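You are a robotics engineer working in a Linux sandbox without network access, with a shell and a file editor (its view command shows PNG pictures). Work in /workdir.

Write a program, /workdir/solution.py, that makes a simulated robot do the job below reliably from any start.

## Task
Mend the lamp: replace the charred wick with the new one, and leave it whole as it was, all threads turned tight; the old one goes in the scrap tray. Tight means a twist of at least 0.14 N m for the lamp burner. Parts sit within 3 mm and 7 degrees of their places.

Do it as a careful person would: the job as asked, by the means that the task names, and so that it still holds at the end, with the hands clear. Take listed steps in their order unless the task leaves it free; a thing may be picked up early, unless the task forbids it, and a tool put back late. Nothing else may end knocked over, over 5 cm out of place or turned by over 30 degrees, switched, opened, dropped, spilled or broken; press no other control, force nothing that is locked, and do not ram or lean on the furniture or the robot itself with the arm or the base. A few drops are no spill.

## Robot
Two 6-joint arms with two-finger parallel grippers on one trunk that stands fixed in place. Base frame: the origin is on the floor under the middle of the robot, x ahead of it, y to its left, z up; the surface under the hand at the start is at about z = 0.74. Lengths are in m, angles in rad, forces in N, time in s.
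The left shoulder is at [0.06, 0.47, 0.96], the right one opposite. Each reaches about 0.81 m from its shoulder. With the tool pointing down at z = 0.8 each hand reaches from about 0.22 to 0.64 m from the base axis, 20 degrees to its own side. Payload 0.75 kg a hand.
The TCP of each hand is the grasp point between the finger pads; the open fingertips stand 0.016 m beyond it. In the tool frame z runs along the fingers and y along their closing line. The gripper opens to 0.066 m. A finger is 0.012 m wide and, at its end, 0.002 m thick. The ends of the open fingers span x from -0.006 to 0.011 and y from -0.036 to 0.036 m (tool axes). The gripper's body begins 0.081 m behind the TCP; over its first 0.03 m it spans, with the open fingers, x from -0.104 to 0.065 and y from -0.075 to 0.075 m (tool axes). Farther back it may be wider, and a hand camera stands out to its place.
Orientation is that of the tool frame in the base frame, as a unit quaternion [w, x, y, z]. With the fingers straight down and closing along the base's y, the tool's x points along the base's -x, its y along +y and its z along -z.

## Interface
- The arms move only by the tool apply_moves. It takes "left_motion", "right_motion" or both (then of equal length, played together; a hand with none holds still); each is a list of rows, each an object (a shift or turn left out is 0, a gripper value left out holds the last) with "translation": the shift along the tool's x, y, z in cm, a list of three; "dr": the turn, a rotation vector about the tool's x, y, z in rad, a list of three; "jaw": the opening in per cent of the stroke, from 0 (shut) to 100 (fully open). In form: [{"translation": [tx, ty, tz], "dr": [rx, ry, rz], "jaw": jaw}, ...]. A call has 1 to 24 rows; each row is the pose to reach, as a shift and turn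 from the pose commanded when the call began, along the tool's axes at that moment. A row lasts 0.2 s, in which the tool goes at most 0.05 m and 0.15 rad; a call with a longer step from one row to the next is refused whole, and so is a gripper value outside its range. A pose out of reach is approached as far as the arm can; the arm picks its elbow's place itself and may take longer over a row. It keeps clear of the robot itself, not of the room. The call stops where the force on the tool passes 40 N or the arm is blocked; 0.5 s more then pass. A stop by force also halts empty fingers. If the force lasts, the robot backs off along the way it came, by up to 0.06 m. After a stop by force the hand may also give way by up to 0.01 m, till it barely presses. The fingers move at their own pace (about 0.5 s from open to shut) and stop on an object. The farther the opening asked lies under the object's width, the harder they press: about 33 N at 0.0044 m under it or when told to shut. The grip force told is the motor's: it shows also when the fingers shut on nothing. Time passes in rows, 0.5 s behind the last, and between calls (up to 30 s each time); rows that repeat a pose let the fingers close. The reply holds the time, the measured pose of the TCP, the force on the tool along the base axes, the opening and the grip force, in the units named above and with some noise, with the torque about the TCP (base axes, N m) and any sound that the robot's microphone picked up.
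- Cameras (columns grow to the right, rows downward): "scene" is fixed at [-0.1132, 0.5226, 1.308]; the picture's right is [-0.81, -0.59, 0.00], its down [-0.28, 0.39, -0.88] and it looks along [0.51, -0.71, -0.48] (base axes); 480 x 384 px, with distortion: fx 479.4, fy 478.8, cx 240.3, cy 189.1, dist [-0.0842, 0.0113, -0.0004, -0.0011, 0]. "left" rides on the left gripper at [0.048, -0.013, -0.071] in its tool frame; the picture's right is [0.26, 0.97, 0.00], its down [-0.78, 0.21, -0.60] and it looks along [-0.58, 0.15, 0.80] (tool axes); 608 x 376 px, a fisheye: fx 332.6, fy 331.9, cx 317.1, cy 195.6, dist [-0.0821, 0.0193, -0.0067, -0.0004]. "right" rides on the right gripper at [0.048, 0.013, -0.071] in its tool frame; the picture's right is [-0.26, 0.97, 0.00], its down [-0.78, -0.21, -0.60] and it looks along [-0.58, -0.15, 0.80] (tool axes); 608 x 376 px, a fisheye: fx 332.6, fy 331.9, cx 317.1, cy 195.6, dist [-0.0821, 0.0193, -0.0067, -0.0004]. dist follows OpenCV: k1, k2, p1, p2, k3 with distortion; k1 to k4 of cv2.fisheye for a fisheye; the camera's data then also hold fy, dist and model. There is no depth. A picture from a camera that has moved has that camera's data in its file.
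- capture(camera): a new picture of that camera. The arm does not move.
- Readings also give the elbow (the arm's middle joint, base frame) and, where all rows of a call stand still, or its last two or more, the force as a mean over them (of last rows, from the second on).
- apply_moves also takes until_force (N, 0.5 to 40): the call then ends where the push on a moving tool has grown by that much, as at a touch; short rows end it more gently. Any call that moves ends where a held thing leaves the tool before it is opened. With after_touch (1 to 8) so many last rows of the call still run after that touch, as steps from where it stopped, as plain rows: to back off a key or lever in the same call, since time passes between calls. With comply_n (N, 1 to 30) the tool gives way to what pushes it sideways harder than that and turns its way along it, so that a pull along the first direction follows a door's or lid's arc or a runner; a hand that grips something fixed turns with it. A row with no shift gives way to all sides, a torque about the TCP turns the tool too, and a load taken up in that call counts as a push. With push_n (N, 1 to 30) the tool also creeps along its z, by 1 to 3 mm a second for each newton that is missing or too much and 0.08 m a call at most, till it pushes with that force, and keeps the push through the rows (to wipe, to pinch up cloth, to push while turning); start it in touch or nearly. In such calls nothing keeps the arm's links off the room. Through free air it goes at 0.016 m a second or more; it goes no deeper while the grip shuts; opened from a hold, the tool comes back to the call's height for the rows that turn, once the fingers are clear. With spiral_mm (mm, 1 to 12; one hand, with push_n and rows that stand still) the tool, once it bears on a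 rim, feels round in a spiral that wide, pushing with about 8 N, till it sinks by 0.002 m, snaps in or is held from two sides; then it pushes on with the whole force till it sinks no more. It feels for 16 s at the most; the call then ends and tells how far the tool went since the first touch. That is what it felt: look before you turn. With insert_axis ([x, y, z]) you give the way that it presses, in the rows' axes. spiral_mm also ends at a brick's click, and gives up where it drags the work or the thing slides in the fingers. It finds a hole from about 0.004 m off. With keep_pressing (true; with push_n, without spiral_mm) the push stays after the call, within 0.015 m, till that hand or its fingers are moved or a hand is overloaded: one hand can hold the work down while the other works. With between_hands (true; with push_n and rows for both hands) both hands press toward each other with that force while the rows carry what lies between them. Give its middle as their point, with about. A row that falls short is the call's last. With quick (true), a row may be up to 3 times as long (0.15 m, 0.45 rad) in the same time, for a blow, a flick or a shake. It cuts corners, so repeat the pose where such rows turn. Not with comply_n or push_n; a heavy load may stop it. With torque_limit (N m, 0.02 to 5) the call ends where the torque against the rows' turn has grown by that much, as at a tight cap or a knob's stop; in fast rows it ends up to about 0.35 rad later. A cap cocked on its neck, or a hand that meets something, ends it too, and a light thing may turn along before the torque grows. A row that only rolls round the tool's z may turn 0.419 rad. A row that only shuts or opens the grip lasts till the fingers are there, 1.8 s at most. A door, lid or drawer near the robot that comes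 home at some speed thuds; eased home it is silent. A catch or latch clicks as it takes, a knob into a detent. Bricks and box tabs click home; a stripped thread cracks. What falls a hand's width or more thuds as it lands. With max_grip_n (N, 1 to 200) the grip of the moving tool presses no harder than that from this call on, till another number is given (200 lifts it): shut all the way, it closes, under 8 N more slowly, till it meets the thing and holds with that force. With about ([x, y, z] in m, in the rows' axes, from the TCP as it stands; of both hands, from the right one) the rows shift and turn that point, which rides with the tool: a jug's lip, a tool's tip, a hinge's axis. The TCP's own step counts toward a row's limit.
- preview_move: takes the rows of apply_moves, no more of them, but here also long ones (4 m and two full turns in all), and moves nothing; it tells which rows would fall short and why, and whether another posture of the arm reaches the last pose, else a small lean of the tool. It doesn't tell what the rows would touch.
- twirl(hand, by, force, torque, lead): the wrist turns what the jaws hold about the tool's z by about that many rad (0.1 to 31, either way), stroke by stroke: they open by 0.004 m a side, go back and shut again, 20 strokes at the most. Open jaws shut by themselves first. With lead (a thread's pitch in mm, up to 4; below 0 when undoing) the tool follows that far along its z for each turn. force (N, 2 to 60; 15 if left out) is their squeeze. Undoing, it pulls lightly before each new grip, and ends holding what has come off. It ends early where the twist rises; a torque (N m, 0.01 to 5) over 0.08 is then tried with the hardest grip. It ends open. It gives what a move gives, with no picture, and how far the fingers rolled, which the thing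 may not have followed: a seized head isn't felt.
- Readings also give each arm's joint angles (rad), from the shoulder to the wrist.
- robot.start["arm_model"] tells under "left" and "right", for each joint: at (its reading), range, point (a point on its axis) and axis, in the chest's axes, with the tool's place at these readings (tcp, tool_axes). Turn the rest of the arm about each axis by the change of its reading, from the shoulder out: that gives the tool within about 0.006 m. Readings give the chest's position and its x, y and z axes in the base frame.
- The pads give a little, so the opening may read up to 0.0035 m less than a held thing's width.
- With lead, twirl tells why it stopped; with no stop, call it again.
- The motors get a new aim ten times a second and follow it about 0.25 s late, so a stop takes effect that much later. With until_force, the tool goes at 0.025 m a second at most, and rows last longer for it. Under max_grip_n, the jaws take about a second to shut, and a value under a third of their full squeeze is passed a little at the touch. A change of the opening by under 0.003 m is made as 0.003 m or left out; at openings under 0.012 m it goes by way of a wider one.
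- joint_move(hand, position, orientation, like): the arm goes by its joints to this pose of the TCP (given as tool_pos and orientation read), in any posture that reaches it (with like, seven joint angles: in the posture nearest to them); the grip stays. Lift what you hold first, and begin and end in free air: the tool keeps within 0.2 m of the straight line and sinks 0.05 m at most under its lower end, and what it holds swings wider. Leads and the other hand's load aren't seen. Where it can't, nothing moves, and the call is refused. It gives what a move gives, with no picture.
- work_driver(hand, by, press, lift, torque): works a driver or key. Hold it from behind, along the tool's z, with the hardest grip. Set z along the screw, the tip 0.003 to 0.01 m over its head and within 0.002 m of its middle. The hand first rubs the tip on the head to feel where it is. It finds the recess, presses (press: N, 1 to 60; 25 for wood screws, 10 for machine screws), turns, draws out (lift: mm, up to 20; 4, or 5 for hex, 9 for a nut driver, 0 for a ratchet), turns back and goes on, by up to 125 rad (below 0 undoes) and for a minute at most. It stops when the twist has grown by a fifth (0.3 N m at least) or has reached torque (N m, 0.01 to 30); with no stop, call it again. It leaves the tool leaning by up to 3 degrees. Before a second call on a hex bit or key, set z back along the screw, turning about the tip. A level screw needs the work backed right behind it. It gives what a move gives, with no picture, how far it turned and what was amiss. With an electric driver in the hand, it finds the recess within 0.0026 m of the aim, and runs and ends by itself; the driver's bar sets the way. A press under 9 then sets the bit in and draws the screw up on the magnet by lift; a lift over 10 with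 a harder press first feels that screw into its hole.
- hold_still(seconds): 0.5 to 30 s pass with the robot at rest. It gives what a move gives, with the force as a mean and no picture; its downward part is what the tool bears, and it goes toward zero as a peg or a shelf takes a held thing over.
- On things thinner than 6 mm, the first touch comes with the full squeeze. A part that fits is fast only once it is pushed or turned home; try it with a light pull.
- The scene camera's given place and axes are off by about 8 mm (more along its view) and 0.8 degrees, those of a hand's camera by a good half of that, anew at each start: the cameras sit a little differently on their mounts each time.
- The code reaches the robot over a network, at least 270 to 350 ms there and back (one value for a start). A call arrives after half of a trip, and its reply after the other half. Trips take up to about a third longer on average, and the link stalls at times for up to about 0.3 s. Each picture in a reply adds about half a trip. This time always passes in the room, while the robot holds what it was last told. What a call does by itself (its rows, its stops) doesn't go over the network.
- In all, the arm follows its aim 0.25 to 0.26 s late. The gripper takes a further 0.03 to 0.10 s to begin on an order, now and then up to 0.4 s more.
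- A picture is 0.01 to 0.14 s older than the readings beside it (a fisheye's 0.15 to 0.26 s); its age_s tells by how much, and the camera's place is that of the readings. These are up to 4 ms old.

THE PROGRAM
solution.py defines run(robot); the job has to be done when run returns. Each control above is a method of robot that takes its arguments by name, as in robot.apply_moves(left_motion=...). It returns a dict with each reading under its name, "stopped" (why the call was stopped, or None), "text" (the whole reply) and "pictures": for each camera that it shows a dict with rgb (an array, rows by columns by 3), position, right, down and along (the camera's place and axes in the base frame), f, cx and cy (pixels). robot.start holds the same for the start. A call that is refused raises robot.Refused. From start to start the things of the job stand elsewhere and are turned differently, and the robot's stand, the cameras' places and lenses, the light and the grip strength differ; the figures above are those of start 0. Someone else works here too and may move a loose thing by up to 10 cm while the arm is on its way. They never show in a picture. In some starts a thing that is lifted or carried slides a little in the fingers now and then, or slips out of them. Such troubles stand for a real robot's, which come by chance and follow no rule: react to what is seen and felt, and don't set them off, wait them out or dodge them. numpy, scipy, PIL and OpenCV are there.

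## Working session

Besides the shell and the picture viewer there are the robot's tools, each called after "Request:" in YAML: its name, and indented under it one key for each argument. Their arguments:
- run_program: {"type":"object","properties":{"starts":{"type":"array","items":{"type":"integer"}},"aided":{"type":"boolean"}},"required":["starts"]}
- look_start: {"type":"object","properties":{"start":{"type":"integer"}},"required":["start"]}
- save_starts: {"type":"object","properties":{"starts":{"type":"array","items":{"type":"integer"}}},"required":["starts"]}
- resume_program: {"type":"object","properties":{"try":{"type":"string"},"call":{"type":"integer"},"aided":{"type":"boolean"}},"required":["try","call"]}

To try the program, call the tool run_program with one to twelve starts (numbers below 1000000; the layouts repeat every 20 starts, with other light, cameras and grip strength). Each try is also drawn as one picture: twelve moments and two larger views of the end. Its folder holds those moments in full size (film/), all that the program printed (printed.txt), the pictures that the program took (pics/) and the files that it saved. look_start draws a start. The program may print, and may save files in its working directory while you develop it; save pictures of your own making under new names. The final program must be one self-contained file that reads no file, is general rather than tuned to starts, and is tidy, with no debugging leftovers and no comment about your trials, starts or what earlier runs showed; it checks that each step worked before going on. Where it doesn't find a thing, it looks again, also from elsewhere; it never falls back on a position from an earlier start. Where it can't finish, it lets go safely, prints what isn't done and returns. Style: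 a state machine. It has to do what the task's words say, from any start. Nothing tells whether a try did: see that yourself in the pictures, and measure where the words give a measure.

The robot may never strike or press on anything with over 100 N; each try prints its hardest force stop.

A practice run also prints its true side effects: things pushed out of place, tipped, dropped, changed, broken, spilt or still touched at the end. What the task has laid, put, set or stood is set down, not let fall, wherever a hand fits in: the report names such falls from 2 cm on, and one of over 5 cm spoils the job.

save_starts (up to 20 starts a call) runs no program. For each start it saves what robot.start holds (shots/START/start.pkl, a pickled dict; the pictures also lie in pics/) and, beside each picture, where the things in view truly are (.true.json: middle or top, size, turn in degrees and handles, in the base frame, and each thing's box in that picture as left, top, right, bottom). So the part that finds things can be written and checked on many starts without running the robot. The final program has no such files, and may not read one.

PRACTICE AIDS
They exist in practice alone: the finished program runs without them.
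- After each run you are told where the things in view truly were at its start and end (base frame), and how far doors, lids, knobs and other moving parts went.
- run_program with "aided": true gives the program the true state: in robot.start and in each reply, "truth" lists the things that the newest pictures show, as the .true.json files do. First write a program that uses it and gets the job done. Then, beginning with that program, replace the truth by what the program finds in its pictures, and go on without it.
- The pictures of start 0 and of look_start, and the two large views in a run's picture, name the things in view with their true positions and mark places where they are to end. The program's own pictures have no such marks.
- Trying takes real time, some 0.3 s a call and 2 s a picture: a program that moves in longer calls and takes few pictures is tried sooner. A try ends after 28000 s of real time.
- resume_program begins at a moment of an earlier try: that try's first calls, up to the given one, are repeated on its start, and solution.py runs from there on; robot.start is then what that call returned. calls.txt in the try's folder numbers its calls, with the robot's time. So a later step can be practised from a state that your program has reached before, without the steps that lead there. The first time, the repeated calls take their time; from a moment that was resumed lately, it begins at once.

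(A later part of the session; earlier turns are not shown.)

Request:
run_program:
  starts: [113,115]
  aided: true

```text
start 113: the program ran to its end; ended at 866 s after 495 calls; force stops 0; side effects: none; picture: runs/035_start113/film.png
truly, at the start (base frame, m): new wick middle [0.42, -0.095, 0.756], turned 151.0 degrees; lamp chimney middle [0.46, 0.07, 0.872], turned -90.0 degrees; lamp shade middle [0.46, 0.07, 0.88], turned -90.0 degrees; lamp burner middle [0.46, 0.07, 0.81], turned -90.0 degrees; lamp scrap top [0.34, -0.274, 0.744], turned 91.0 degrees; scrap tray middle [0.34, -0.274, 0.751], turned 91.0 degrees; paraffin lamp foot middle [0.46, 0.07, 0.786], turned -90.0 degrees; mould side middle [0.49, -0.418, 0.773], turned 180.0 degrees
truly, at the end (base frame, m): lamp chimney middle [0.461, 0.074, 0.872], turned -87.0 degrees; lamp shade middle [0.46, 0.073, 0.88], turned -87.0 degrees; lamp burner middle [0.461, 0.073, 0.81], turned -154.0 degrees; charred wick middle [0.337, -0.275, 0.76], turned -115.0 degrees; lamp scrap top [0.34, -0.274, 0.744], turned 91.0 degrees; mould side middle [0.49, -0.418, 0.773], turned 180.0 degrees; mould side middle [0.49, -0.462, 0.773], turned 180.0 degrees; scrap tray middle [0.34, -0.274, 0.751], turned 91.0 degrees; long divider middle [0.49, -0.509, 0.77], turned 0.0 degrees; clamping frame middle [0.402, -0.68, 0.757], turned -90.0 degrees; paraffin lamp foot middle [0.461, 0.073, 0.786], turned -87.0 degrees
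fit_burner: the burner is not where it was
The lamp is mended.

start 115: the program ran to its end; ended at 923 s after 554 calls; force stops 0; side effects: none; picture: runs/035_start115/film.png
truly, at the start (base frame, m): new wick middle [0.563, -0.164, 0.756], turned -4.0 degrees; lamp chimney middle [0.51, 0.12, 0.872], turned -90.0 degrees; lamp shade middle [0.51, 0.12, 0.88], turned -90.0 degrees; lamp burner middle [0.51, 0.12, 0.81], turned -90.0 degrees; lamp scrap top [0.432, -0.111, 0.744], turned 171.0 degrees; scrap tray middle [0.432, -0.111, 0.751], turned 171.0 degrees; paraffin lamp foot middle [0.51, 0.12, 0.786], turned -90.0 degrees
truly, at the end (base frame, m): lamp chimney middle [0.482, 0.123, 0.872], turned -91.0 degrees; lamp shade middle [0.482, 0.123, 0.88], turned -91.0 degrees; lamp burner middle [0.482, 0.123, 0.81], turned -173.0 degrees; charred wick middle [0.431, -0.111, 0.76], turned -116.0 degrees; lamp scrap top [0.433, -0.111, 0.744], turned 171.0 degrees; mould side middle [0.54, -0.412, 0.773], turned 180.0 degrees; mould side middle [0.54, -0.368, 0.773], turned 180.0 degrees; long divider middle [0.54, -0.459, 0.77], turned 0.0 degrees; clamping frame middle [0.452, -0.63, 0.757], turned -90.0 degrees; paraffin lamp foot middle [0.482, 0.123, 0.786], turned -99.0 degrees; scrap tray middle [0.433, -0.111, 0.751], turned 171.0 degrees
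tighten_burner: the foot is not where it was
The lamp is mended.
```

```bash
cd /workdir; for r in 115 113; do echo "== $r"; n=$(grep -n "closed burner" runs/035_start$r/trace.txt | cut -d: -f1 | awk -v s=$(grep -n "STATE tighten" runs/035_start$r/trace.txt | head -1 | cut -d: -f1) '$1>s' | sed -n 3p); tail -n +$n runs/035_start$r/trace.txt | grep -E "closed|turn|snug|TROUBLE|seen|seating" | sed -E 's/ +/ /g; s/\| (chimney|shade|tray|new|old)[^|]*//g; s/stopped in row[^;]*;[^t]*the commanded pose is now the measured one/STOP/' | cut -c1-150 | head -$([ $r = 115 ] && echo 48 || echo 22); done
```

```text
== 115
405 666 closed burner 0.05 [ 0.5 0.56 -0.01] [-0.05 1.21 1.1 ] lift 0.0 foot [510. 120. 740.] y-90.0 t0 | bur [0. 0. 1.] t0 y41.0
407 669 turn 1.964 None twist -0.174 lift 10.2 sag 4.423 foot [510. 120. 740.] y-90.0 t0 | bur [0. 0. 1.] t0 y13.0
408 671 turn 1.464 None twist -0.136 lift 7.3 sag 4.335 foot [510. 120. 740.] y-90.0 t0 | bur [0. 0. 1.] t0 y-15.0
409 673 turn 0.964 None twist -0.137 lift 8.7 sag 3.866 foot [510. 120. 740.] y-90.0 t0 | bur [0. 0. 1.] t0 y-44.0
410 676 turn 0.464 None twist -0.167 lift 4.5 sag 3.894 foot [510. 120. 740.] y-90.0 t0 | bur [0. 0. 0.] t0 y-73.0
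411 678 turn -0.036 None twist -0.138 lift 8.6 sag 3.529 foot [510. 120. 740.] y-90.0 t0 | bur [0. 0. 0.] t0 y-102.0
412 680 turn -0.536 None twist -0.128 lift 8.0 sag 3.302 foot [510. 120. 740.] y-90.0 t0 | bur [0. 0. 0.] t0 y-130.0
413 682 turn -1.036 None twist -0.271 lift 5.5 sag 1.993 foot [510. 120. 740.] y-90.0 t0 | bur [0. 0. 0.] t0 y-152.0
414 684 turn -1.339 STOP twist 0.227 lift 0.6 sag 0.0 foot [510. 120. 740.] y-90.0 t0 | bur [0. 0. 0.] t0 y-164.0
416 687 snug -1.379 -0.028 twist -0.433 foot [510. 120. 740.] y-90.0 t0 | bur [0. 0. 0.] t0 y-164.0
417 688 snug -1.419 -0.014 twist -0.16 foot [510. 120. 740.] y-90.0 t0 | bur [0. 0. 0.] t0 y-164.0
418 690 snug -1.459 -0.014 twist -0.239 foot [510. 120. 740.] y-90.0 t0 | bur [0. 0. 0.] t0 y-164.0
419 691 snug -1.499 -0.018 twist -0.24 foot [510. 120. 740.] y-90.0 t0 | bur [0. 0. 0.] t0 y-164.0
420 693 snug -1.539 -0.026 twist -0.309 foot [510. 120. 740.] y-90.0 t0 | bur [0. 0. 0.] t0 y-164.0
421 694 snug -1.579 -0.024 twist -0.369 foot [510. 120. 740.] y-90.0 t0 | bur [0. 0. 0.] t0 y-164.0
422 696 snug -1.619 -0.012 twist -0.108 foot [510. 120. 740.] y-90.0 t0 | bur [0. 0. 0.] t0 y-164.0
423 698 snug -1.659 -0.018 twist -0.245 foot [510. 120. 740.] y-91.0 t0 | bur [0. 0. 0.] t0 y-164.0
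424 700 snug -1.699 -0.025 twist -0.328 foot [510. 120. 740.] y-91.0 t0 | bur [0. 0. 0.] t0 y-164.0
425 701 snug -1.739 -0.016 twist -0.267 foot [510. 120. 740.] y-91.0 t0 | bur [0. 0. 0.] t0 y-164.0
426 703 snug -1.779 -0.016 twist -0.295 foot [509. 120. 740.] y-91.0 t0 | bur [0. 0. 0.] t0 y-164.0
427 704 snug -1.819 -0.025 twist -0.307 foot [509. 120. 740.] y-91.0 t0 | bur [0. 0. 0.] t0 y-165.0
428 706 snug -1.859 -0.019 twist -0.247 foot [509. 120. 740.] y-91.0 t0 | bur [0. 0. 0.] t0 y-165.0
429 707 snug -1.899 -0.025 twist -0.279 foot [508. 119. 740.] y-92.0 t0 | bur [0. 0. 0.] t0 y-166.0
430 709 snug -1.939 -0.019 twist -0.326 foot [507. 119. 740.] y-93.0 t0 | bur [0. 0. 0.] t0 y-166.0
431 711 snug -1.979 -0.021 twist -0.312 foot [506. 119. 740.] y-93.0 t0 | bur [0. 0. 0.] t0 y-167.0
432 713 snug -2.019 -0.017 twist -0.117 foot [504. 121. 740.] y-91.0 t0 | bur [0. 0. 0.] t0 y-165.0
433 714 snug -2.059 -0.024 twist -0.208 foot [504. 121. 740.] y-91.0 t0 | bur [0. 0. 0.] t0 y-165.0
434 716 snug -2.099 -0.019 twist -0.197 foot [502. 121. 740.] y-92.0 t0 | bur [0. 0. 0.] t0 y-165.0
435 718 snug -2.139 -0.022 twist -0.295 foot [501. 121. 740.] y-93.0 t0 | bur [0. 0. 0.] t0 y-167.0
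436 720 snug -2.179 -0.006 twist 0.004 foot [499. 122. 740.] y-92.0 t0 | bur [0. 0. 0.] t0 y-163.0
437 721 snug -2.219 -0.022 twist -0.42 foot [497. 123. 740.] y-90.0 t0 | bur [0. 0. 0.] t0 y-161.0
438 723 snug -2.259 -0.023 twist -0.389 foot [495. 122. 740.] y-92.0 t0 | bur [0. 0. 0.] t0 y-163.0
439 724 snug -2.299 -0.027 twist -0.41 foot [494. 122. 740.] y-93.0 t0 | bur [0. 0. 0.] t0 y-165.0
440 726 snug -2.339 -0.026 twist -0.384 foot [492. 122. 740.] y-95.0 t0 | bur [0. 0. 0.] t0 y-168.0
441 728 snug -2.379 -0.016 twist -0.147 foot [491. 123. 740.] y-94.0 t0 | bur [0. 0. 0.] t0 y-165.0
442 729 snug -2.419 -0.023 twist -0.209 foot [491. 123. 740.] y-95.0 t0 | bur [0. 0. 0.] t0 y-166.0
443 731 snug -2.459 -0.026 twist -0.214 foot [489. 122. 740.] y-96.0 t0 | bur [0. 0. 0.] t0 y-167.0
444 732 snug -2.499 -0.019 twist -0.24 foot [486. 121. 740.] y-99.0 t0 | bur [0. 0. 0.] t0 y-170.0
445 734 snug -2.525 0.0 twist 0.001 foot [482. 123. 740.] y-99.0 t0 | bur [0. 0. 0.] t0 y-168.0
446 735 snug -2.565 -0.005 twist -0.109 foot [482. 123. 740.] y-99.0 t0 | bur [0. 0. 0.] t0 y-168.0
447 737 snug -2.605 -0.003 twist -0.108 foot [482. 123. 740.] y-99.0 t0 | bur [0. 0. 0.] t0 y-168.0
448 738 snug -2.645 -0.001 twist -0.099 foot [482. 123. 740.] y-99.0 t0 | bur [0. 0. 0.] t0 y-168.0
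460 756 not seen foot 0.029
460 756 TROUBLE the foot is not where it was foot [482. 123. 740.] y-99.0 t0 | bur [0. 0. 0.] t0 y-168.0 foot [482. 123. 740.] t0 | burner [482. 123. 
473 784 seen l foot 0.356 moved [0.07 2.36] res [ 0.02 -0.15 -0.15] [-0.07 0.13] err [ 0.21 -2.79] mark 13
477 794 seen l foot 0.368 moved [0.15 0.78] res [0.09 0.03 0.22] [-0.1 0.04] err [ 0.36 -2. ] mark 13
482 802 seen l foot 0.354 moved [-0.39 1. ] res [-0.03 0.11 0.52] [0. 0.14] err [-0.03 -1. ] mark 13
485 806 seen l foot 0.358 moved [-0.07 0.12] res [-0.03 0.04 0.03] [0.02 0.13] err [-0.1 -0.88] mark 13
== 113
422 735 closed burner 0.05 [0.34 0.24 2.2 ] [ 0.47 -0.34 1.81] lift 1.3 foot [461. 73. 740.] y-87.0 t0 | bur [0. 0. 1.] t0 y53.0
424 739 turn 1.96 None twist -0.144 lift 8.3 sag 3.455 foot [461. 73. 740.] y-87.0 t0 | bur [0. 0. 1.] t0 y26.0
425 741 turn 1.46 None twist -0.117 lift 8.1 sag 3.243 foot [461. 73. 740.] y-87.0 t0 | bur [0. 0. 1.] t0 y-4.0
426 743 turn 0.96 None twist -0.123 lift 5.2 sag 2.924 foot [461. 73. 740.] y-87.0 t0 | bur [0. 0. 1.] t0 y-32.0
427 746 turn 0.46 None twist -0.084 lift 8.1 sag 2.6 foot [461. 73. 740.] y-87.0 t0 | bur [0. 0. 0.] t0 y-61.0
428 748 turn -0.04 None twist -0.164 lift 5.0 sag 2.425 foot [461. 73. 740.] y-87.0 t0 | bur [0. 0. 0.] t0 y-89.0
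429 750 turn -0.54 None twist -0.107 lift 5.8 sag 2.188 foot [461. 73. 740.] y-87.0 t0 | bur [0. 0. 0.] t0 y-118.0
430 752 turn -1.04 None twist -0.329 lift 6.0 sag 2.21 foot [461. 73. 740.] y-87.0 t0 | bur [0. 0. 0.] t0 y-146.0
431 754 snug -1.08 -0.008 twist -0.224 foot [461. 73. 740.] y-87.0 t0 | bur [0. 0. 0.] t0 y-146.0
432 755 snug -1.12 -0.016 twist -0.262 foot [461. 73. 740.] y-87.0 t0 | bur [0. 0. 0.] t0 y-146.0
433 757 snug -1.16 -0.011 twist -0.178 foot [461. 73. 740.] y-87.0 t0 | bur [0. 0. 0.] t0 y-146.0
434 758 snug -1.2 -0.012 twist -0.216 foot [461. 73. 740.] y-87.0 t0 | bur [0. 0. 0.] t0 y-146.0
435 760 snug -1.24 -0.017 twist -0.314 foot [461. 73. 740.] y-87.0 t0 | bur [0. 0. 0.] t0 y-147.0
436 761 snug -1.28 -0.012 twist -0.325 foot [461. 73. 740.] y-87.0 t0 | bur [0. 0. 0.] t0 y-150.0
437 763 snug -1.32 -0.014 twist -0.317 foot [461. 73. 740.] y-87.0 t0 | bur [0. 0. 0.] t0 y-152.0
438 764 snug -1.36 -0.015 twist -0.296 foot [461. 73. 740.] y-87.0 t0 | bur [0. 0. 0.] t0 y-154.0
439 766 snug -1.4 -0.023 twist -0.531 foot [461. 73. 740.] y-87.0 t0 | bur [0. 0. 0.] t0 y-154.0
443 770 seen l foot 0.367 moved [-0.03 -0.77] res [-0.04 -0.47 -0.54] [0.08 0.03] err [-2.41 -0.55] mark 13
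443 770 seating burner 0.328 0.417 [ 0.02 -0.18 0.02] 0.491 foot [461. 73. 740.] y-87.0 t0 | bur [0. 0. 0.] t0 y-154.0
447 779 seen l chimney 0.409 moved [ 0.1 -2. ] res [ 0.1 -0.12 -0.47] [-0.06 0.07] err [-1.38 -1.03] mark 3
455 790 seen l chimney 0.382 moved [0.09 0.18] res [ 0.3 -0.06 -0.36] [-0.09 0.04] err [-1.29 -0.85] mark 3
458 796 closed chimney 0.033 [-0.07 -0.22 1.24] [-0.73 0.2 1.05] lift 0.1 foot [461. 73. 740.] y-87.0 t0 | bur [0. 0. 0.] t0 y-154.0
```

```bash
cd /workdir && ls && wc -l src/*.py && diff -r src dev/src_v7 && grep -n "def snug" -B70 -A70 src/g_job.py
```

```text
build.py
dev
pics
runs
shots
solution.py
src
start0
view
   98 src/a_head.py
  159 src/b_shapes.py
  230 src/c_view.py
   87 src/d_spot.py
  319 src/e_arm.py
  307 src/f_world.py
  703 src/g_job.py
 1903 total
434-        if not self.in_place(arm, name):
435-            self.world.split(name)
436-            raise Trouble(f'the {name} does not sit in its place')
437-
438-    def leave_on_lamp(self, arm):
439-        thing, arm.load = arm.load, None
440-        self.world.join(thing)
441-        self.let_go(arm, GRIPS[thing.name].opening)
442-
443-    def in_place(self, arm, name):
444-        """Look, if need be from a second place, whether the lamp's top part is in its seat."""
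445-        lamp = self.world.lamp
446-        for aside in (0.13, 0.17) if name == 'chimney' else (0, 0.05):
447-            view = self.look_down(arm, lamp.place, 0.13, aside) if aside else self.view(arm)
448-            if self.world.see(view, lamp, 0.005) and self.world.seated(view, name):
449-                return True
450-        return False
451-
452-    # the burner's thread
453-
454-    def over_burner(self):
455-        arm = self.nearest(self.world.lamp.place)
456-        arm.jaws(STROKE)
457-        self.inspect(arm, self.world.lamp)
458-        return arm
459-
460-    def take_burner(self, arm, yaw, force):
461-        """Grip the burner from above, the wrist rolled to yaw; gives the wrist's own drag."""
462-        arm.roll(yaw - arm.yaw)
463-        drag, place = max(0.1, abs(arm.twist) - 0.03), self.world.lamp.seat_of('burner', 0.05)
464-        trace('  idle twist', arm.twist)  #DBG
465-        self.grasp(arm, GRIPS['burner']._replace(force=force), arm.pointing(place, 0, yaw)[:3, :3])
466-        return drag
467-
468-    def unscrew(self):
469-        """Undo the burner stroke by stroke and lift it off."""
470-        lamp, arm = self.world.lamp, self.over_burner()
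471-        while lamp.rise < THREAD:
472-            self.take_burner(arm, -SWEEP, 20)
473-            arm.roll(SWEEP - arm.yaw, 0.3)
474-            trace('stroke', arm.twist, arm.lift, (arm.tool - arm.aim)[:3, 3] * 1e3, true_all())  #DBG
475-            lamp.become(lamp.parts, min(THREAD, lamp.rise + 2 * SWEEP * LEAD))
476-            self.let_go(arm, STROKE)
477-        self.take_burner(arm, -SWEEP, 20)
478-        arm.roll(-arm.yaw, 0.3)
479-        self.lift(arm, 'burner')
480-
481-    def screw_down(self):
482-        """Turn the burner down its thread and tight; whether it then sits in its place."""
483-        lamp, arm = self.world.lamp, self.over_burner()
484-        for _ in range(5):
485-            tight = self.stroke_down(arm, self.take_burner(arm, SWEEP, 28))
486-            rise = max(LEAD / 2, lamp.rise - LEAD * (SWEEP - arm.yaw))
487-            lamp.become(lamp.parts, 0 if tight else rise)
488-            self.let_go(arm, STROKE)
489-            if tight:
490-                return self.in_place(arm, 'burner')
491-        return False
492-
493-    def stroke_down(self, arm, drag):
494-        arm.shift(-0.005)
495-        while arm.yaw > -2.0:
496-            stopped = arm.roll(-0.5, 0.13, torque_limit=0.12)
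497-            trace('  turn', arm.yaw, stopped, 'twist', arm.twist, 'lift', arm.lift, 'sag', arm.sag * 1e3, true_all())  #DBG
498-            if stopped:
499-                arm.shift(-0.004)
500-            if (stopped or -arm.twist - drag > 0.2) and self.snug(arm, drag):
501-                return True
502-        return False
503-
504:    def snug(self, arm, drag):
505-        """Turn on in small steps till the burner resists firmly; False if it runs on freely."""
506-        twists = []
507-        while arm.yaw > -2.9:
508-            arm.roll(-0.04)
509-            twists.append(-arm.twist - drag)
510-            trace('  snug', arm.yaw, arm.goal[5] - arm.q[5], 'twist', arm.twist, true_all())  #DBG
511-            if twists[-1] > 0.36 or len(twists) > 8 and min(twists[-8:]) > 0.23:
512-                return True
513-            if len(twists) > 4 and max(twists[-4:]) < 0.12:
514-                break
515-        return False
516-
517-    # after a trouble
518-
519-    def get_clear(self):
520-        """Note a load that is gone, and draw empty fingers off whatever they are at."""
521-        for arm in self.out:
522-            if arm.load and not self.grips(arm):
523-                arm.load.last_seen, arm.load = arm.tool[:3, 3], None
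524-            if not arm.load:
525-                self.let_go(arm, min(STROKE, max(arm.width + 0.016, 0.044)))
526-
527-    def shed(self):
528-        """Lower the load right where it is till something bears it, and let go."""
529-        arm = self.holder()
530-        if arm:
531-            self.lower(arm, *[0.006] * 40)
532-            opening, arm.load = GRIPS[arm.load.name].opening, None
533-            self.let_go(arm, opening)
534-
535-
536-# ---------------------------------------------------------------- the state machine
537-
538-MAX_TROUBLES, MAX_STATES = 20, 120  # after which the job is given up
539-
540-
541-class Mender:
542-    """Each state is a method. It names the next state, or leaves that to next_state."""
543-
544-    def __init__(self, robot):
545-        self.robot, self.hands = robot, Hands(robot)
546-        self.world, self.lamp = self.hands.world, self.hands.world.lamp
547-        self.troubles, self.checked = [], False
548-
549-    def run(self):
550-        state, states_left = self.first_look, MAX_STATES
551-        while state != self.finish:
552-            states_left -= 1
553-            if states_left < 0 or len(self.troubles) > MAX_TROUBLES:
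554-                state = self.give_up
555-            trace('STATE', state.__name__)  #DBG
556-            self.hands.unrest = min(1, self.troubles.count(state) / 3)
557-            try:
558-                state = state() or self.next_state()
559-            except Exception as trouble:        # whatever went wrong, the hands must get clear
560-                isinstance(trouble, Trouble) or print(__import__('traceback').format_exc())  #DBG
561-                print(f'{state.__name__}: {trouble}')
562-                trace('TROUBLE', trouble, true_all(), true_loose())  #DBG
563-                self.troubles.append(state)
564-                state = self.recover
565-        self.finish()
566-
567-    def next_state(self):
568-        if self.world.lost():
569-            return self.search
570-        (state, part), arm = self.next_step(), self.hands.holder()
571-        return self.set_aside if arm and arm.load.name != part else state
572-
573-    def next_step(self):
574-        """The first step of the job that is not done, and the part that may be in hand for it."""
```

```bash
cd /workdir && cat src/a_head.py src/e_arm.py
```

```text
"""Mend the paraffin lamp: old wick out and into the scrap tray, new wick in, all put back.

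The program is a state machine (class Mender). It sees with the two hand cameras: a thing is
first spotted by its colours and then measured by fitting its outline to the picture's edges.
Each camera is calibrated on its own fingers, and the joints' zero errors are worked out from
the things seen standing on the table. Lengths are in m unless marked mm; a pose is a 4 x 4
matrix, and a part's z is its axis, with the origin in its underside.
"""
from collections import namedtuple
from contextlib import suppress
from itertools import product

import cv2
import numpy as np
from scipy.ndimage import gaussian_filter1d, maximum_filter1d
from scipy.spatial import ConvexHull
from scipy.spatial.transform import Rotation

TABLE_Z = 0.74
UP = np.array([0.0, 0.0, 1.0])
TURN = 2 * np.pi


class Trouble(Exception):
    """A step did not work as planned."""


# ---------------------------------------------------------------- geometry

def unit(v):
    return v / (np.linalg.norm(v, axis=-1, keepdims=True) + 1e-12)


def distance(points, place):
    """Distance as seen from above."""
    return np.linalg.norm(points[..., :2] - place[:2], axis=-1)


def rot(vector):
    return cv2.Rodrigues(np.asarray(vector, float))[0]


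def rotvec(matrix):
    return Rotation.from_matrix(matrix).as_rotvec()


def pose(place=(0, 0, 0), axes=np.eye(3)):
    T = np.eye(4)
    T[:3, :3], T[:3, 3] = axes, place
    return T


def true_axes(columns):
    u, _, v = np.linalg.svd(np.array(columns, float).T)
    return u @ v


def inv(T):
    return pose(-T[:3, 3] @ T[:3, :3], T[:3, :3].T)


def mapped(T, points):
    return points @ T[:3, :3].T + T[:3, 3]


def raised(T, height):
    return pose(height * UP) @ T


def spun(T, turn):
    """T turned about the vertical through its own origin."""
    return pose(T[:3, 3], rot(turn * UP) @ T[:3, :3])


def nudged(T, change):
    """T shifted by change[:3] and turned about its own origin by change[3:]."""
    return pose(T[:3, 3] + change[:3], rot(change[3:]) @ T[:3, :3])


def change_between(A, B):
    return np.r_[B[:3, 3] - A[:3, 3], rotvec(B[:3, :3] @ A[:3, :3].T)]


def turn_onto(a, b):
    """The smallest turn that takes direction a to direction b."""
    normal = np.cross(a, b)
    return rot(unit(normal) * np.arctan2(np.linalg.norm(normal), a @ b))


def lean(T):
    return np.arccos(np.clip(T[2, 2], -1, 1))


def doubt(point, shift, tilt):
    """Covariance of a pose at point that may be shifted, and tilted about the frame's origin."""
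    spread = np.diag(np.r_[np.broadcast_to(shift, 3), np.broadcast_to(tilt, 3)])
    spread[:3, 3:] = np.cross(spread[3:, 3:], point).T
    return spread @ spread.T


# ---------------------------------------------------------------- the arms

JOINTS = [0, 1, 3, 4, 5, 6]         # the third entry of the readings is not a joint
ROLL = np.array([0, 0, 0, 0, 0, 1.0])
SWING = np.array([0.02, -0.015, -0.015, 0.025, 0, 0])   # run-up of joints idle in a descent
STROKE, FINGERTIP = 0.066, 0.016
WRIST_TO_TCP, EASY_REACH = 0.2, 0.585
MAX_TILT = 0.75                     # at which the hand's body still clears the table
BODY = [(x, y, z) for x in np.linspace(-0.104, 0.065, 8) for y in np.linspace(-0.075, 0.075, 7)
        for z in (-0.081, -0.111)]


class Halted(Trouble):
    """A move ended early."""


class Arm:
    """One arm. q holds its joint readings, and q + error are the true angles.

    Friction keeps each joint behind its command, so the command leads the goal by a bias and,
    in the direction of motion, a dead band; both are learnt from the moves in free air.
    """

    def __init__(self, robot, name):
        start, model = robot.start, robot.start['arm_model'][name]
        chest = pose(start['chest position'], true_axes(start['chest axes']))
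        self.robot, self.name = robot, name
        self.zero, self.limits = np.array(model['at'])[JOINTS], np.array(model['range'])[JOINTS]
        self.pivots = mapped(chest, np.array(model['point'])[JOINTS])
        self.axes = unit(np.array(model['axis'])[JOINTS]) @ chest[:3, :3].T
        self.zero_tool = chest @ pose(model['tcp'], true_axes(model['tool_axes']))
        self.shoulder = self.pivots[1]
        self.error, self.bias = np.zeros(6), np.zeros(6)
        self.band = np.array([0.0035, 0.011, 0.009, 0.003, 0.003, 0.005])
        self.note(start)
        self.goal, self.command = self.q, self.q
        picture = start['pictures'][name]
        axes = true_axes([picture[key] for key in ('right', 'down', 'along')])
        mount = inv(self.tool) @ pose(picture['position'], axes)
        self.mount = calibrate_mount(picture, mount, self.width)
        self.side = np.sign(self.shoulder[1])
        self.load, self.hold = None, None       # the thing held, and its pose in the tool frame

    # kinematics

    def forward(self, q):
        """The tool's pose and Jacobian at joint angles q."""
        T, axes, pivots = np.eye(4), [], []
        for axis, pivot, angle in zip(self.axes, self.pivots, q - self.zero):
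            axes.append(T[:3, :3] @ axis)
            pivots.append(mapped(T, pivot))
            turn = rot(axis * angle)
            T = T @ pose(pivot - turn @ pivot, turn)
        T = T @ self.zero_tool
        return T, np.hstack([np.cross(axes, T[:3, 3] - np.array(pivots)), axes]).T

    def solve(self, target, seed=None):
        """The readings at which the tool is truly at target."""
        q = (self.goal if seed is None else seed) + self.error
        for _ in range(60):
            T, jacobian = self.forward(q)
            miss = change_between(T, target)
            if np.abs(miss).max() < 1e-6:
                return q - self.error
            step = np.linalg.lstsq(jacobian, miss, rcond=None)[0]
            q = np.clip(q + step * min(1, 0.2 / np.abs(step).max()), *self.limits.T)
        raise Trouble(f'the {self.name} hand cannot reach {np.round(target[:3, 3], 2)}')

    def reaches(self, target):
        """Whether the joints can go from pointing down to target, the wrist staying bent."""
        q = self.goal
        with suppress(Trouble):
            down = self.eased(self.pointing(target[:3, 3]))
            for T in [down] + self.way(down, target, 0.03)[::-4][::-1]:
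                q = self.solve(T, q)
            return q[4] > 0.2 and np.abs(q - self.limits.T).min() > 0.06
        return False

    @property
    def tool(self):
        return self.forward(self.q + self.error)[0]

    @property
    def aim(self):
        return self.forward(self.goal + self.error)[0]

    @property
    def yaw(self):
        return self.side * self.goal[5]

    def outward(self, place):
        return unit((place - self.shoulder) * [1, 1, 0])

    def stretch(self, T):
        """How far the wrist would be beyond easy reach with the tool at T."""
        return np.linalg.norm(mapped(T, -WRIST_TO_TCP * UP) - self.shoulder) - EASY_REACH

    def pointing(self, place, pitch=0.0, yaw=0.0):
        """The tool at place, fingers down but for a pitch away from the shoulder."""
        out = rot(yaw * UP) @ self.outward(place)
        y, z = np.cross(UP, out), np.sin(pitch) * out - np.cos(pitch) * UP
        return pose(place, np.array([np.cross(y, z), y, z]).T)

    def eased(self, target):
        """The target, pitched away from the shoulder as far as easy reach calls for."""
        axis = np.cross(self.outward(target[:3, 3]), UP)
        for pitch in np.arange(0, 1.0, 0.02):
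            T = nudged(target, np.r_[0, 0, 0, pitch * axis])
            if self.stretch(T) < 0:
                break
        return T

    def pitch_for(self, *places):
        return max(np.pi - lean(self.eased(self.pointing(place))) for place in places)

    def bearing(self, place, yaw=0.0):
        """The tool's pose that has the load stand on place, as upright as the hand can hold it."""
        axes = self.pointing(place, 0, yaw)[:3, :3]
        turn = rotvec(turn_onto(axes @ self.hold[:3, 2], UP))
        T = pose(axes=rot(unit(turn) * min(np.linalg.norm(turn), MAX_TILT)) @ axes)
        return pose(place - np.r_[(T @ self.hold)[:2, 3], self.underside(T)]) @ T

    def underside(self, T):
        """The height of the load's lowest point with the tool at T."""
        return self.load.shape.span(T @ self.hold)[0]

    def bulk(self, width):
        """Points all over the hand and its load, in the tool frame."""
        points = [BODY] + [on_finger(h, width, side) for h in FINGER_HULLS for side in (-1, 1)]
        if self.load:
            points += [mapped(self.hold, band[::3]) for band in self.load.shape.bands()]
        return np.vstack(points)

    @property
    def sag(self):
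        """How far the tool is held up over its aim."""
        return self.tool[2, 3] - self.aim[2, 3]

    # readings

    def note(self, reply):
        place, quaternion, angles, torque, self.width = (
            reply[f'{self.name}_{key}']
            for key in ('tool_pos', 'orientation', 'joint angles', 'torque', 'gripper_width'))
        q = np.array(angles)[JOINTS]
        T, jacobian = self.forward(q)
        axes = Rotation.from_quat(np.roll(quaternion, -1)).as_matrix()
        miss = change_between(T, pose(place, axes))
        weighted = jacobian.T / np.repeat([0.00012, 0.001], 3) ** 2
        self.q = q + np.linalg.solve(weighted @ jacobian + np.eye(6) / 0.0005 ** 2, weighted @ miss)
        self.twist = T[:3, 2] @ torque
        self.lift = reply[self.name + '_force'][2]  #DBG

    # motion

    def rows_between(self, a, b):
        change = change_between(self.forward(a)[0], self.forward(b)[0])
        return int(max(np.linalg.norm(change[:3]) / 0.046, np.linalg.norm(change[3:]) / 0.14)) + 1

    def send(self, commands, **options):
        """Run through the joint commands, one a row. Returns why it was stopped, if it was."""
        commands = [q for a, b in zip([self.command] + commands, commands)
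                    for q in np.linspace(a, b, self.rows_between(a, b) + 1)[1:]]
        for first in range(0, len(commands), 24):
            batch, back = commands[first:first + 24], inv(self.forward(self.command)[0])
            steps = [back @ self.forward(q)[0] for q in batch]
            rows = [{'translation': list(100 * T[:3, 3]), 'dr': list(rotvec(T[:3, :3]))}
                    for T in steps]
            stopped = self.play(rows, **options)
            if stopped:
                return stopped
            self.command = batch[-1]
        return None

    def play(self, rows, **options):
        reply = self.robot.apply_moves(**{self.name + '_motion': rows}, **options)
        self.note(reply)
        if reply['stopped']:
            trace('  stopped:', reply['stopped'])  #DBG
            self.goal, self.command = self.q, self.q
        elif 'out of reach' in reply['text']:
            trace('  out of reach', reply['text'][-200:])  #DBG
            self.goal, self.command = self.q, self.q + self.command - self.goal
            return 'out of reach'
        return reply['stopped']

    def follow(self, goals, free=True):
        """Pass through joint goals; free tells that nothing is touched on the way."""
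        lead, way, commands = self.command - self.goal, np.zeros(6), []
        for before, goal in zip([self.goal] + goals, goals):
            way = np.where(np.abs(goal - before) > 0.0015, np.sign(goal - before), way)
            commands.append(goal + np.where(way, self.bias + way * self.band, lead))
        stopped = self.send(commands)
        if stopped:
            raise Halted(stopped)
        self.goal = goals[-1]
        if free:
            short = np.clip(self.goal - self.q, -0.015, 0.015) * np.abs(way)
            self.bias += 0.45 * short
            self.band += 0.12 * short * way

    def way(self, A, B, step):
        """Poses in a straight line from A to B, on which the wrist never rolls through its stop."""
        a, b = (rotvec(self.pointing(T[:3, 3])[:3, :3].T @ T[:3, :3]) for T in (A, B))
        line = (B - A)[:3, 3]
        length = np.linalg.norm(line)
        count = int(max(length / step, (np.linalg.norm(b - a) + length / 0.27) / 0.11)) + 1
        return [self.pointing(A[:3, 3] + share * line) @ pose(axes=rot(a + share * (b - a)))
                for share in np.arange(1, count + 1) / count]

    def move(self, *targets, step=0.03, free=True):
        goals = [self.goal]
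        for A, B in zip((self.aim,) + targets, targets):
            for T in self.way(A, B, step):
                goals.append(self.solve(T, goals[-1]))
        self.follow(goals[1:], free)

    def shift(self, height, step=0.009, free=False):
        self.move(raised(self.aim, height), step=step, free=free)

    def unload(self):
        """Stop pressing down, without drawing the hand up."""
        lead = self.command - self.goal
        goal = self.solve(raised(self.aim, max(0, self.sag) + 0.002))
        if not self.send([goal + lead]):
            self.goal = goal

    def relax(self):
        """Take the lead out of the command, so that the hand stays put when it is jolted."""
        self.goal = self.q
        self.send([self.goal + self.bias])

    def run_up(self, target):
        """The pose from which settle comes down on target."""
        q = self.solve(raised(target, 0.024))
        still = np.abs(q - self.solve(target, q)) < 0.01
        return self.forward(q + still * SWING + self.error)[0]

    def settle(self, target, tolerance, point=(0, 0, 0)):
        """Come down on target, always by the same way, till point (tool frame) is in its place."""
        point = np.array(point, float)
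        for attempt in range(10):
            self.move(self.run_up(target))
            self.move(raised(target, 0.008), target, step=0.009)
            miss = mapped(self.tool, point) - mapped(target, point)
            trace('  settle', miss * 1e3)  #DBG
            if np.linalg.norm(miss * [1, 1, 0.3]) < tolerance * (1 + 0.1 * attempt):
                return

    def roll(self, turn, pace=0.4, **options):
        """Roll the tool, anticlockwise from above. Returns why it was stopped, if it was."""
        count = int(abs(turn) / pace) + 1
        rows = [{'dr': [0, 0, -turn * min(i / count, 1)]} for i in range(1, count + 3)]
        stopped = self.play(rows, **options)
        if not stopped:
            change = self.side * turn * ROLL
            self.goal, self.command = self.goal + change, self.command + change
        return stopped

    def jaws(self, width, force=200):
        self.play([{'jaw': 100 * width / STROKE}], max_grip_n=force)


class Calibration:
    """Works out the joints' zero errors, and where things stand, from all that has been seen."""
    PRIOR = np.diag(np.array([0.026, 0.017, 0.02, 0.06, 0.03, 0.035] * 2) ** -2)

    def __init__(self, arms):
        self.arms, self.sightings, self.places = arms, [], []

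    def add(self, view, fit, thing):
        """Take in a sighting of a thing that stands upright, and bring its pose up to date."""
        covariance = np.linalg.inv(fit.information + np.diag(np.repeat([0.02, 0.3], 3) ** -2))
        while True:
            fresh = thing.mark is None
            if fresh:
                thing.mark = len(self.places)
                self.places.append((view.tool @ fit.pose)[:3, 3])
                self.places[-1][2] = thing.pose[2, 3]
            self.sightings.append((view.arm, view.q, fit.pose, covariance, thing.mark))
            if self.adjust(view.tool) < 16 or fresh:
                break
            self.sightings.pop()
            thing.mark = None
        thing.pose = pose(self.places[thing.mark], thing.pose[:3, :3])

    def adjust(self, here):
        """Least squares that favour the sightings from near here; gives the last one's misfit."""
        for _ in range(3):
            size = 12 + 2 * len(self.places)
            normal, right = 1e-3 * np.eye(size), np.zeros(size)
            normal[:12, :12] = self.PRIOR
            right[:12] = -self.PRIOR @ np.concatenate([arm.error for arm in self.arms])
            for arm, q, seen, covariance, mark in self.sightings:
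                T, jacobian = arm.forward(q + arm.error)
                place, axis = (T @ seen)[:3, 3], (T @ seen)[:3, 2]
                miss = np.r_[self.places[mark] - place, np.cross(axis, UP)[:2]]
                slope, first = np.zeros((5, size)), 6 * self.arms.index(arm)
                swing = np.cross(jacobian[3:].T, place - T[:3, 3]).T
                slope[:3, first:first + 6] = jacobian[:3] + swing
                slope[3:, first:first + 6] = jacobian[3:5]
                slope[:2, 12 + 2 * mark:14 + 2 * mark] = -np.eye(2)
                turn = np.kron(np.eye(2), T[:3, :3])[:5]
                away = np.linalg.norm(T[:3, 3] - here[:3, 3]) + 0.05 * np.linalg.norm(T - here)
                slack = 1 + 20 * min(away, 0.15)
                weight = np.linalg.inv(turn @ covariance @ turn.T
                                       + np.diag(slack * np.repeat([0.0004, 0.003], [3, 2])) ** 2)
                misfit = miss @ weight @ miss
                weight /= np.sqrt(1 + misfit / 8)
                normal += slope.T @ weight @ slope
                right += slope.T @ weight @ miss
            step = np.linalg.solve(normal, right)
            for arm, change in zip(self.arms, step[:12].reshape(2, 6)):
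                arm.error = arm.error + change
            for place, change in zip(self.places, step[12:].reshape(-1, 2)):
                place[:2] += change
        return misfit
```

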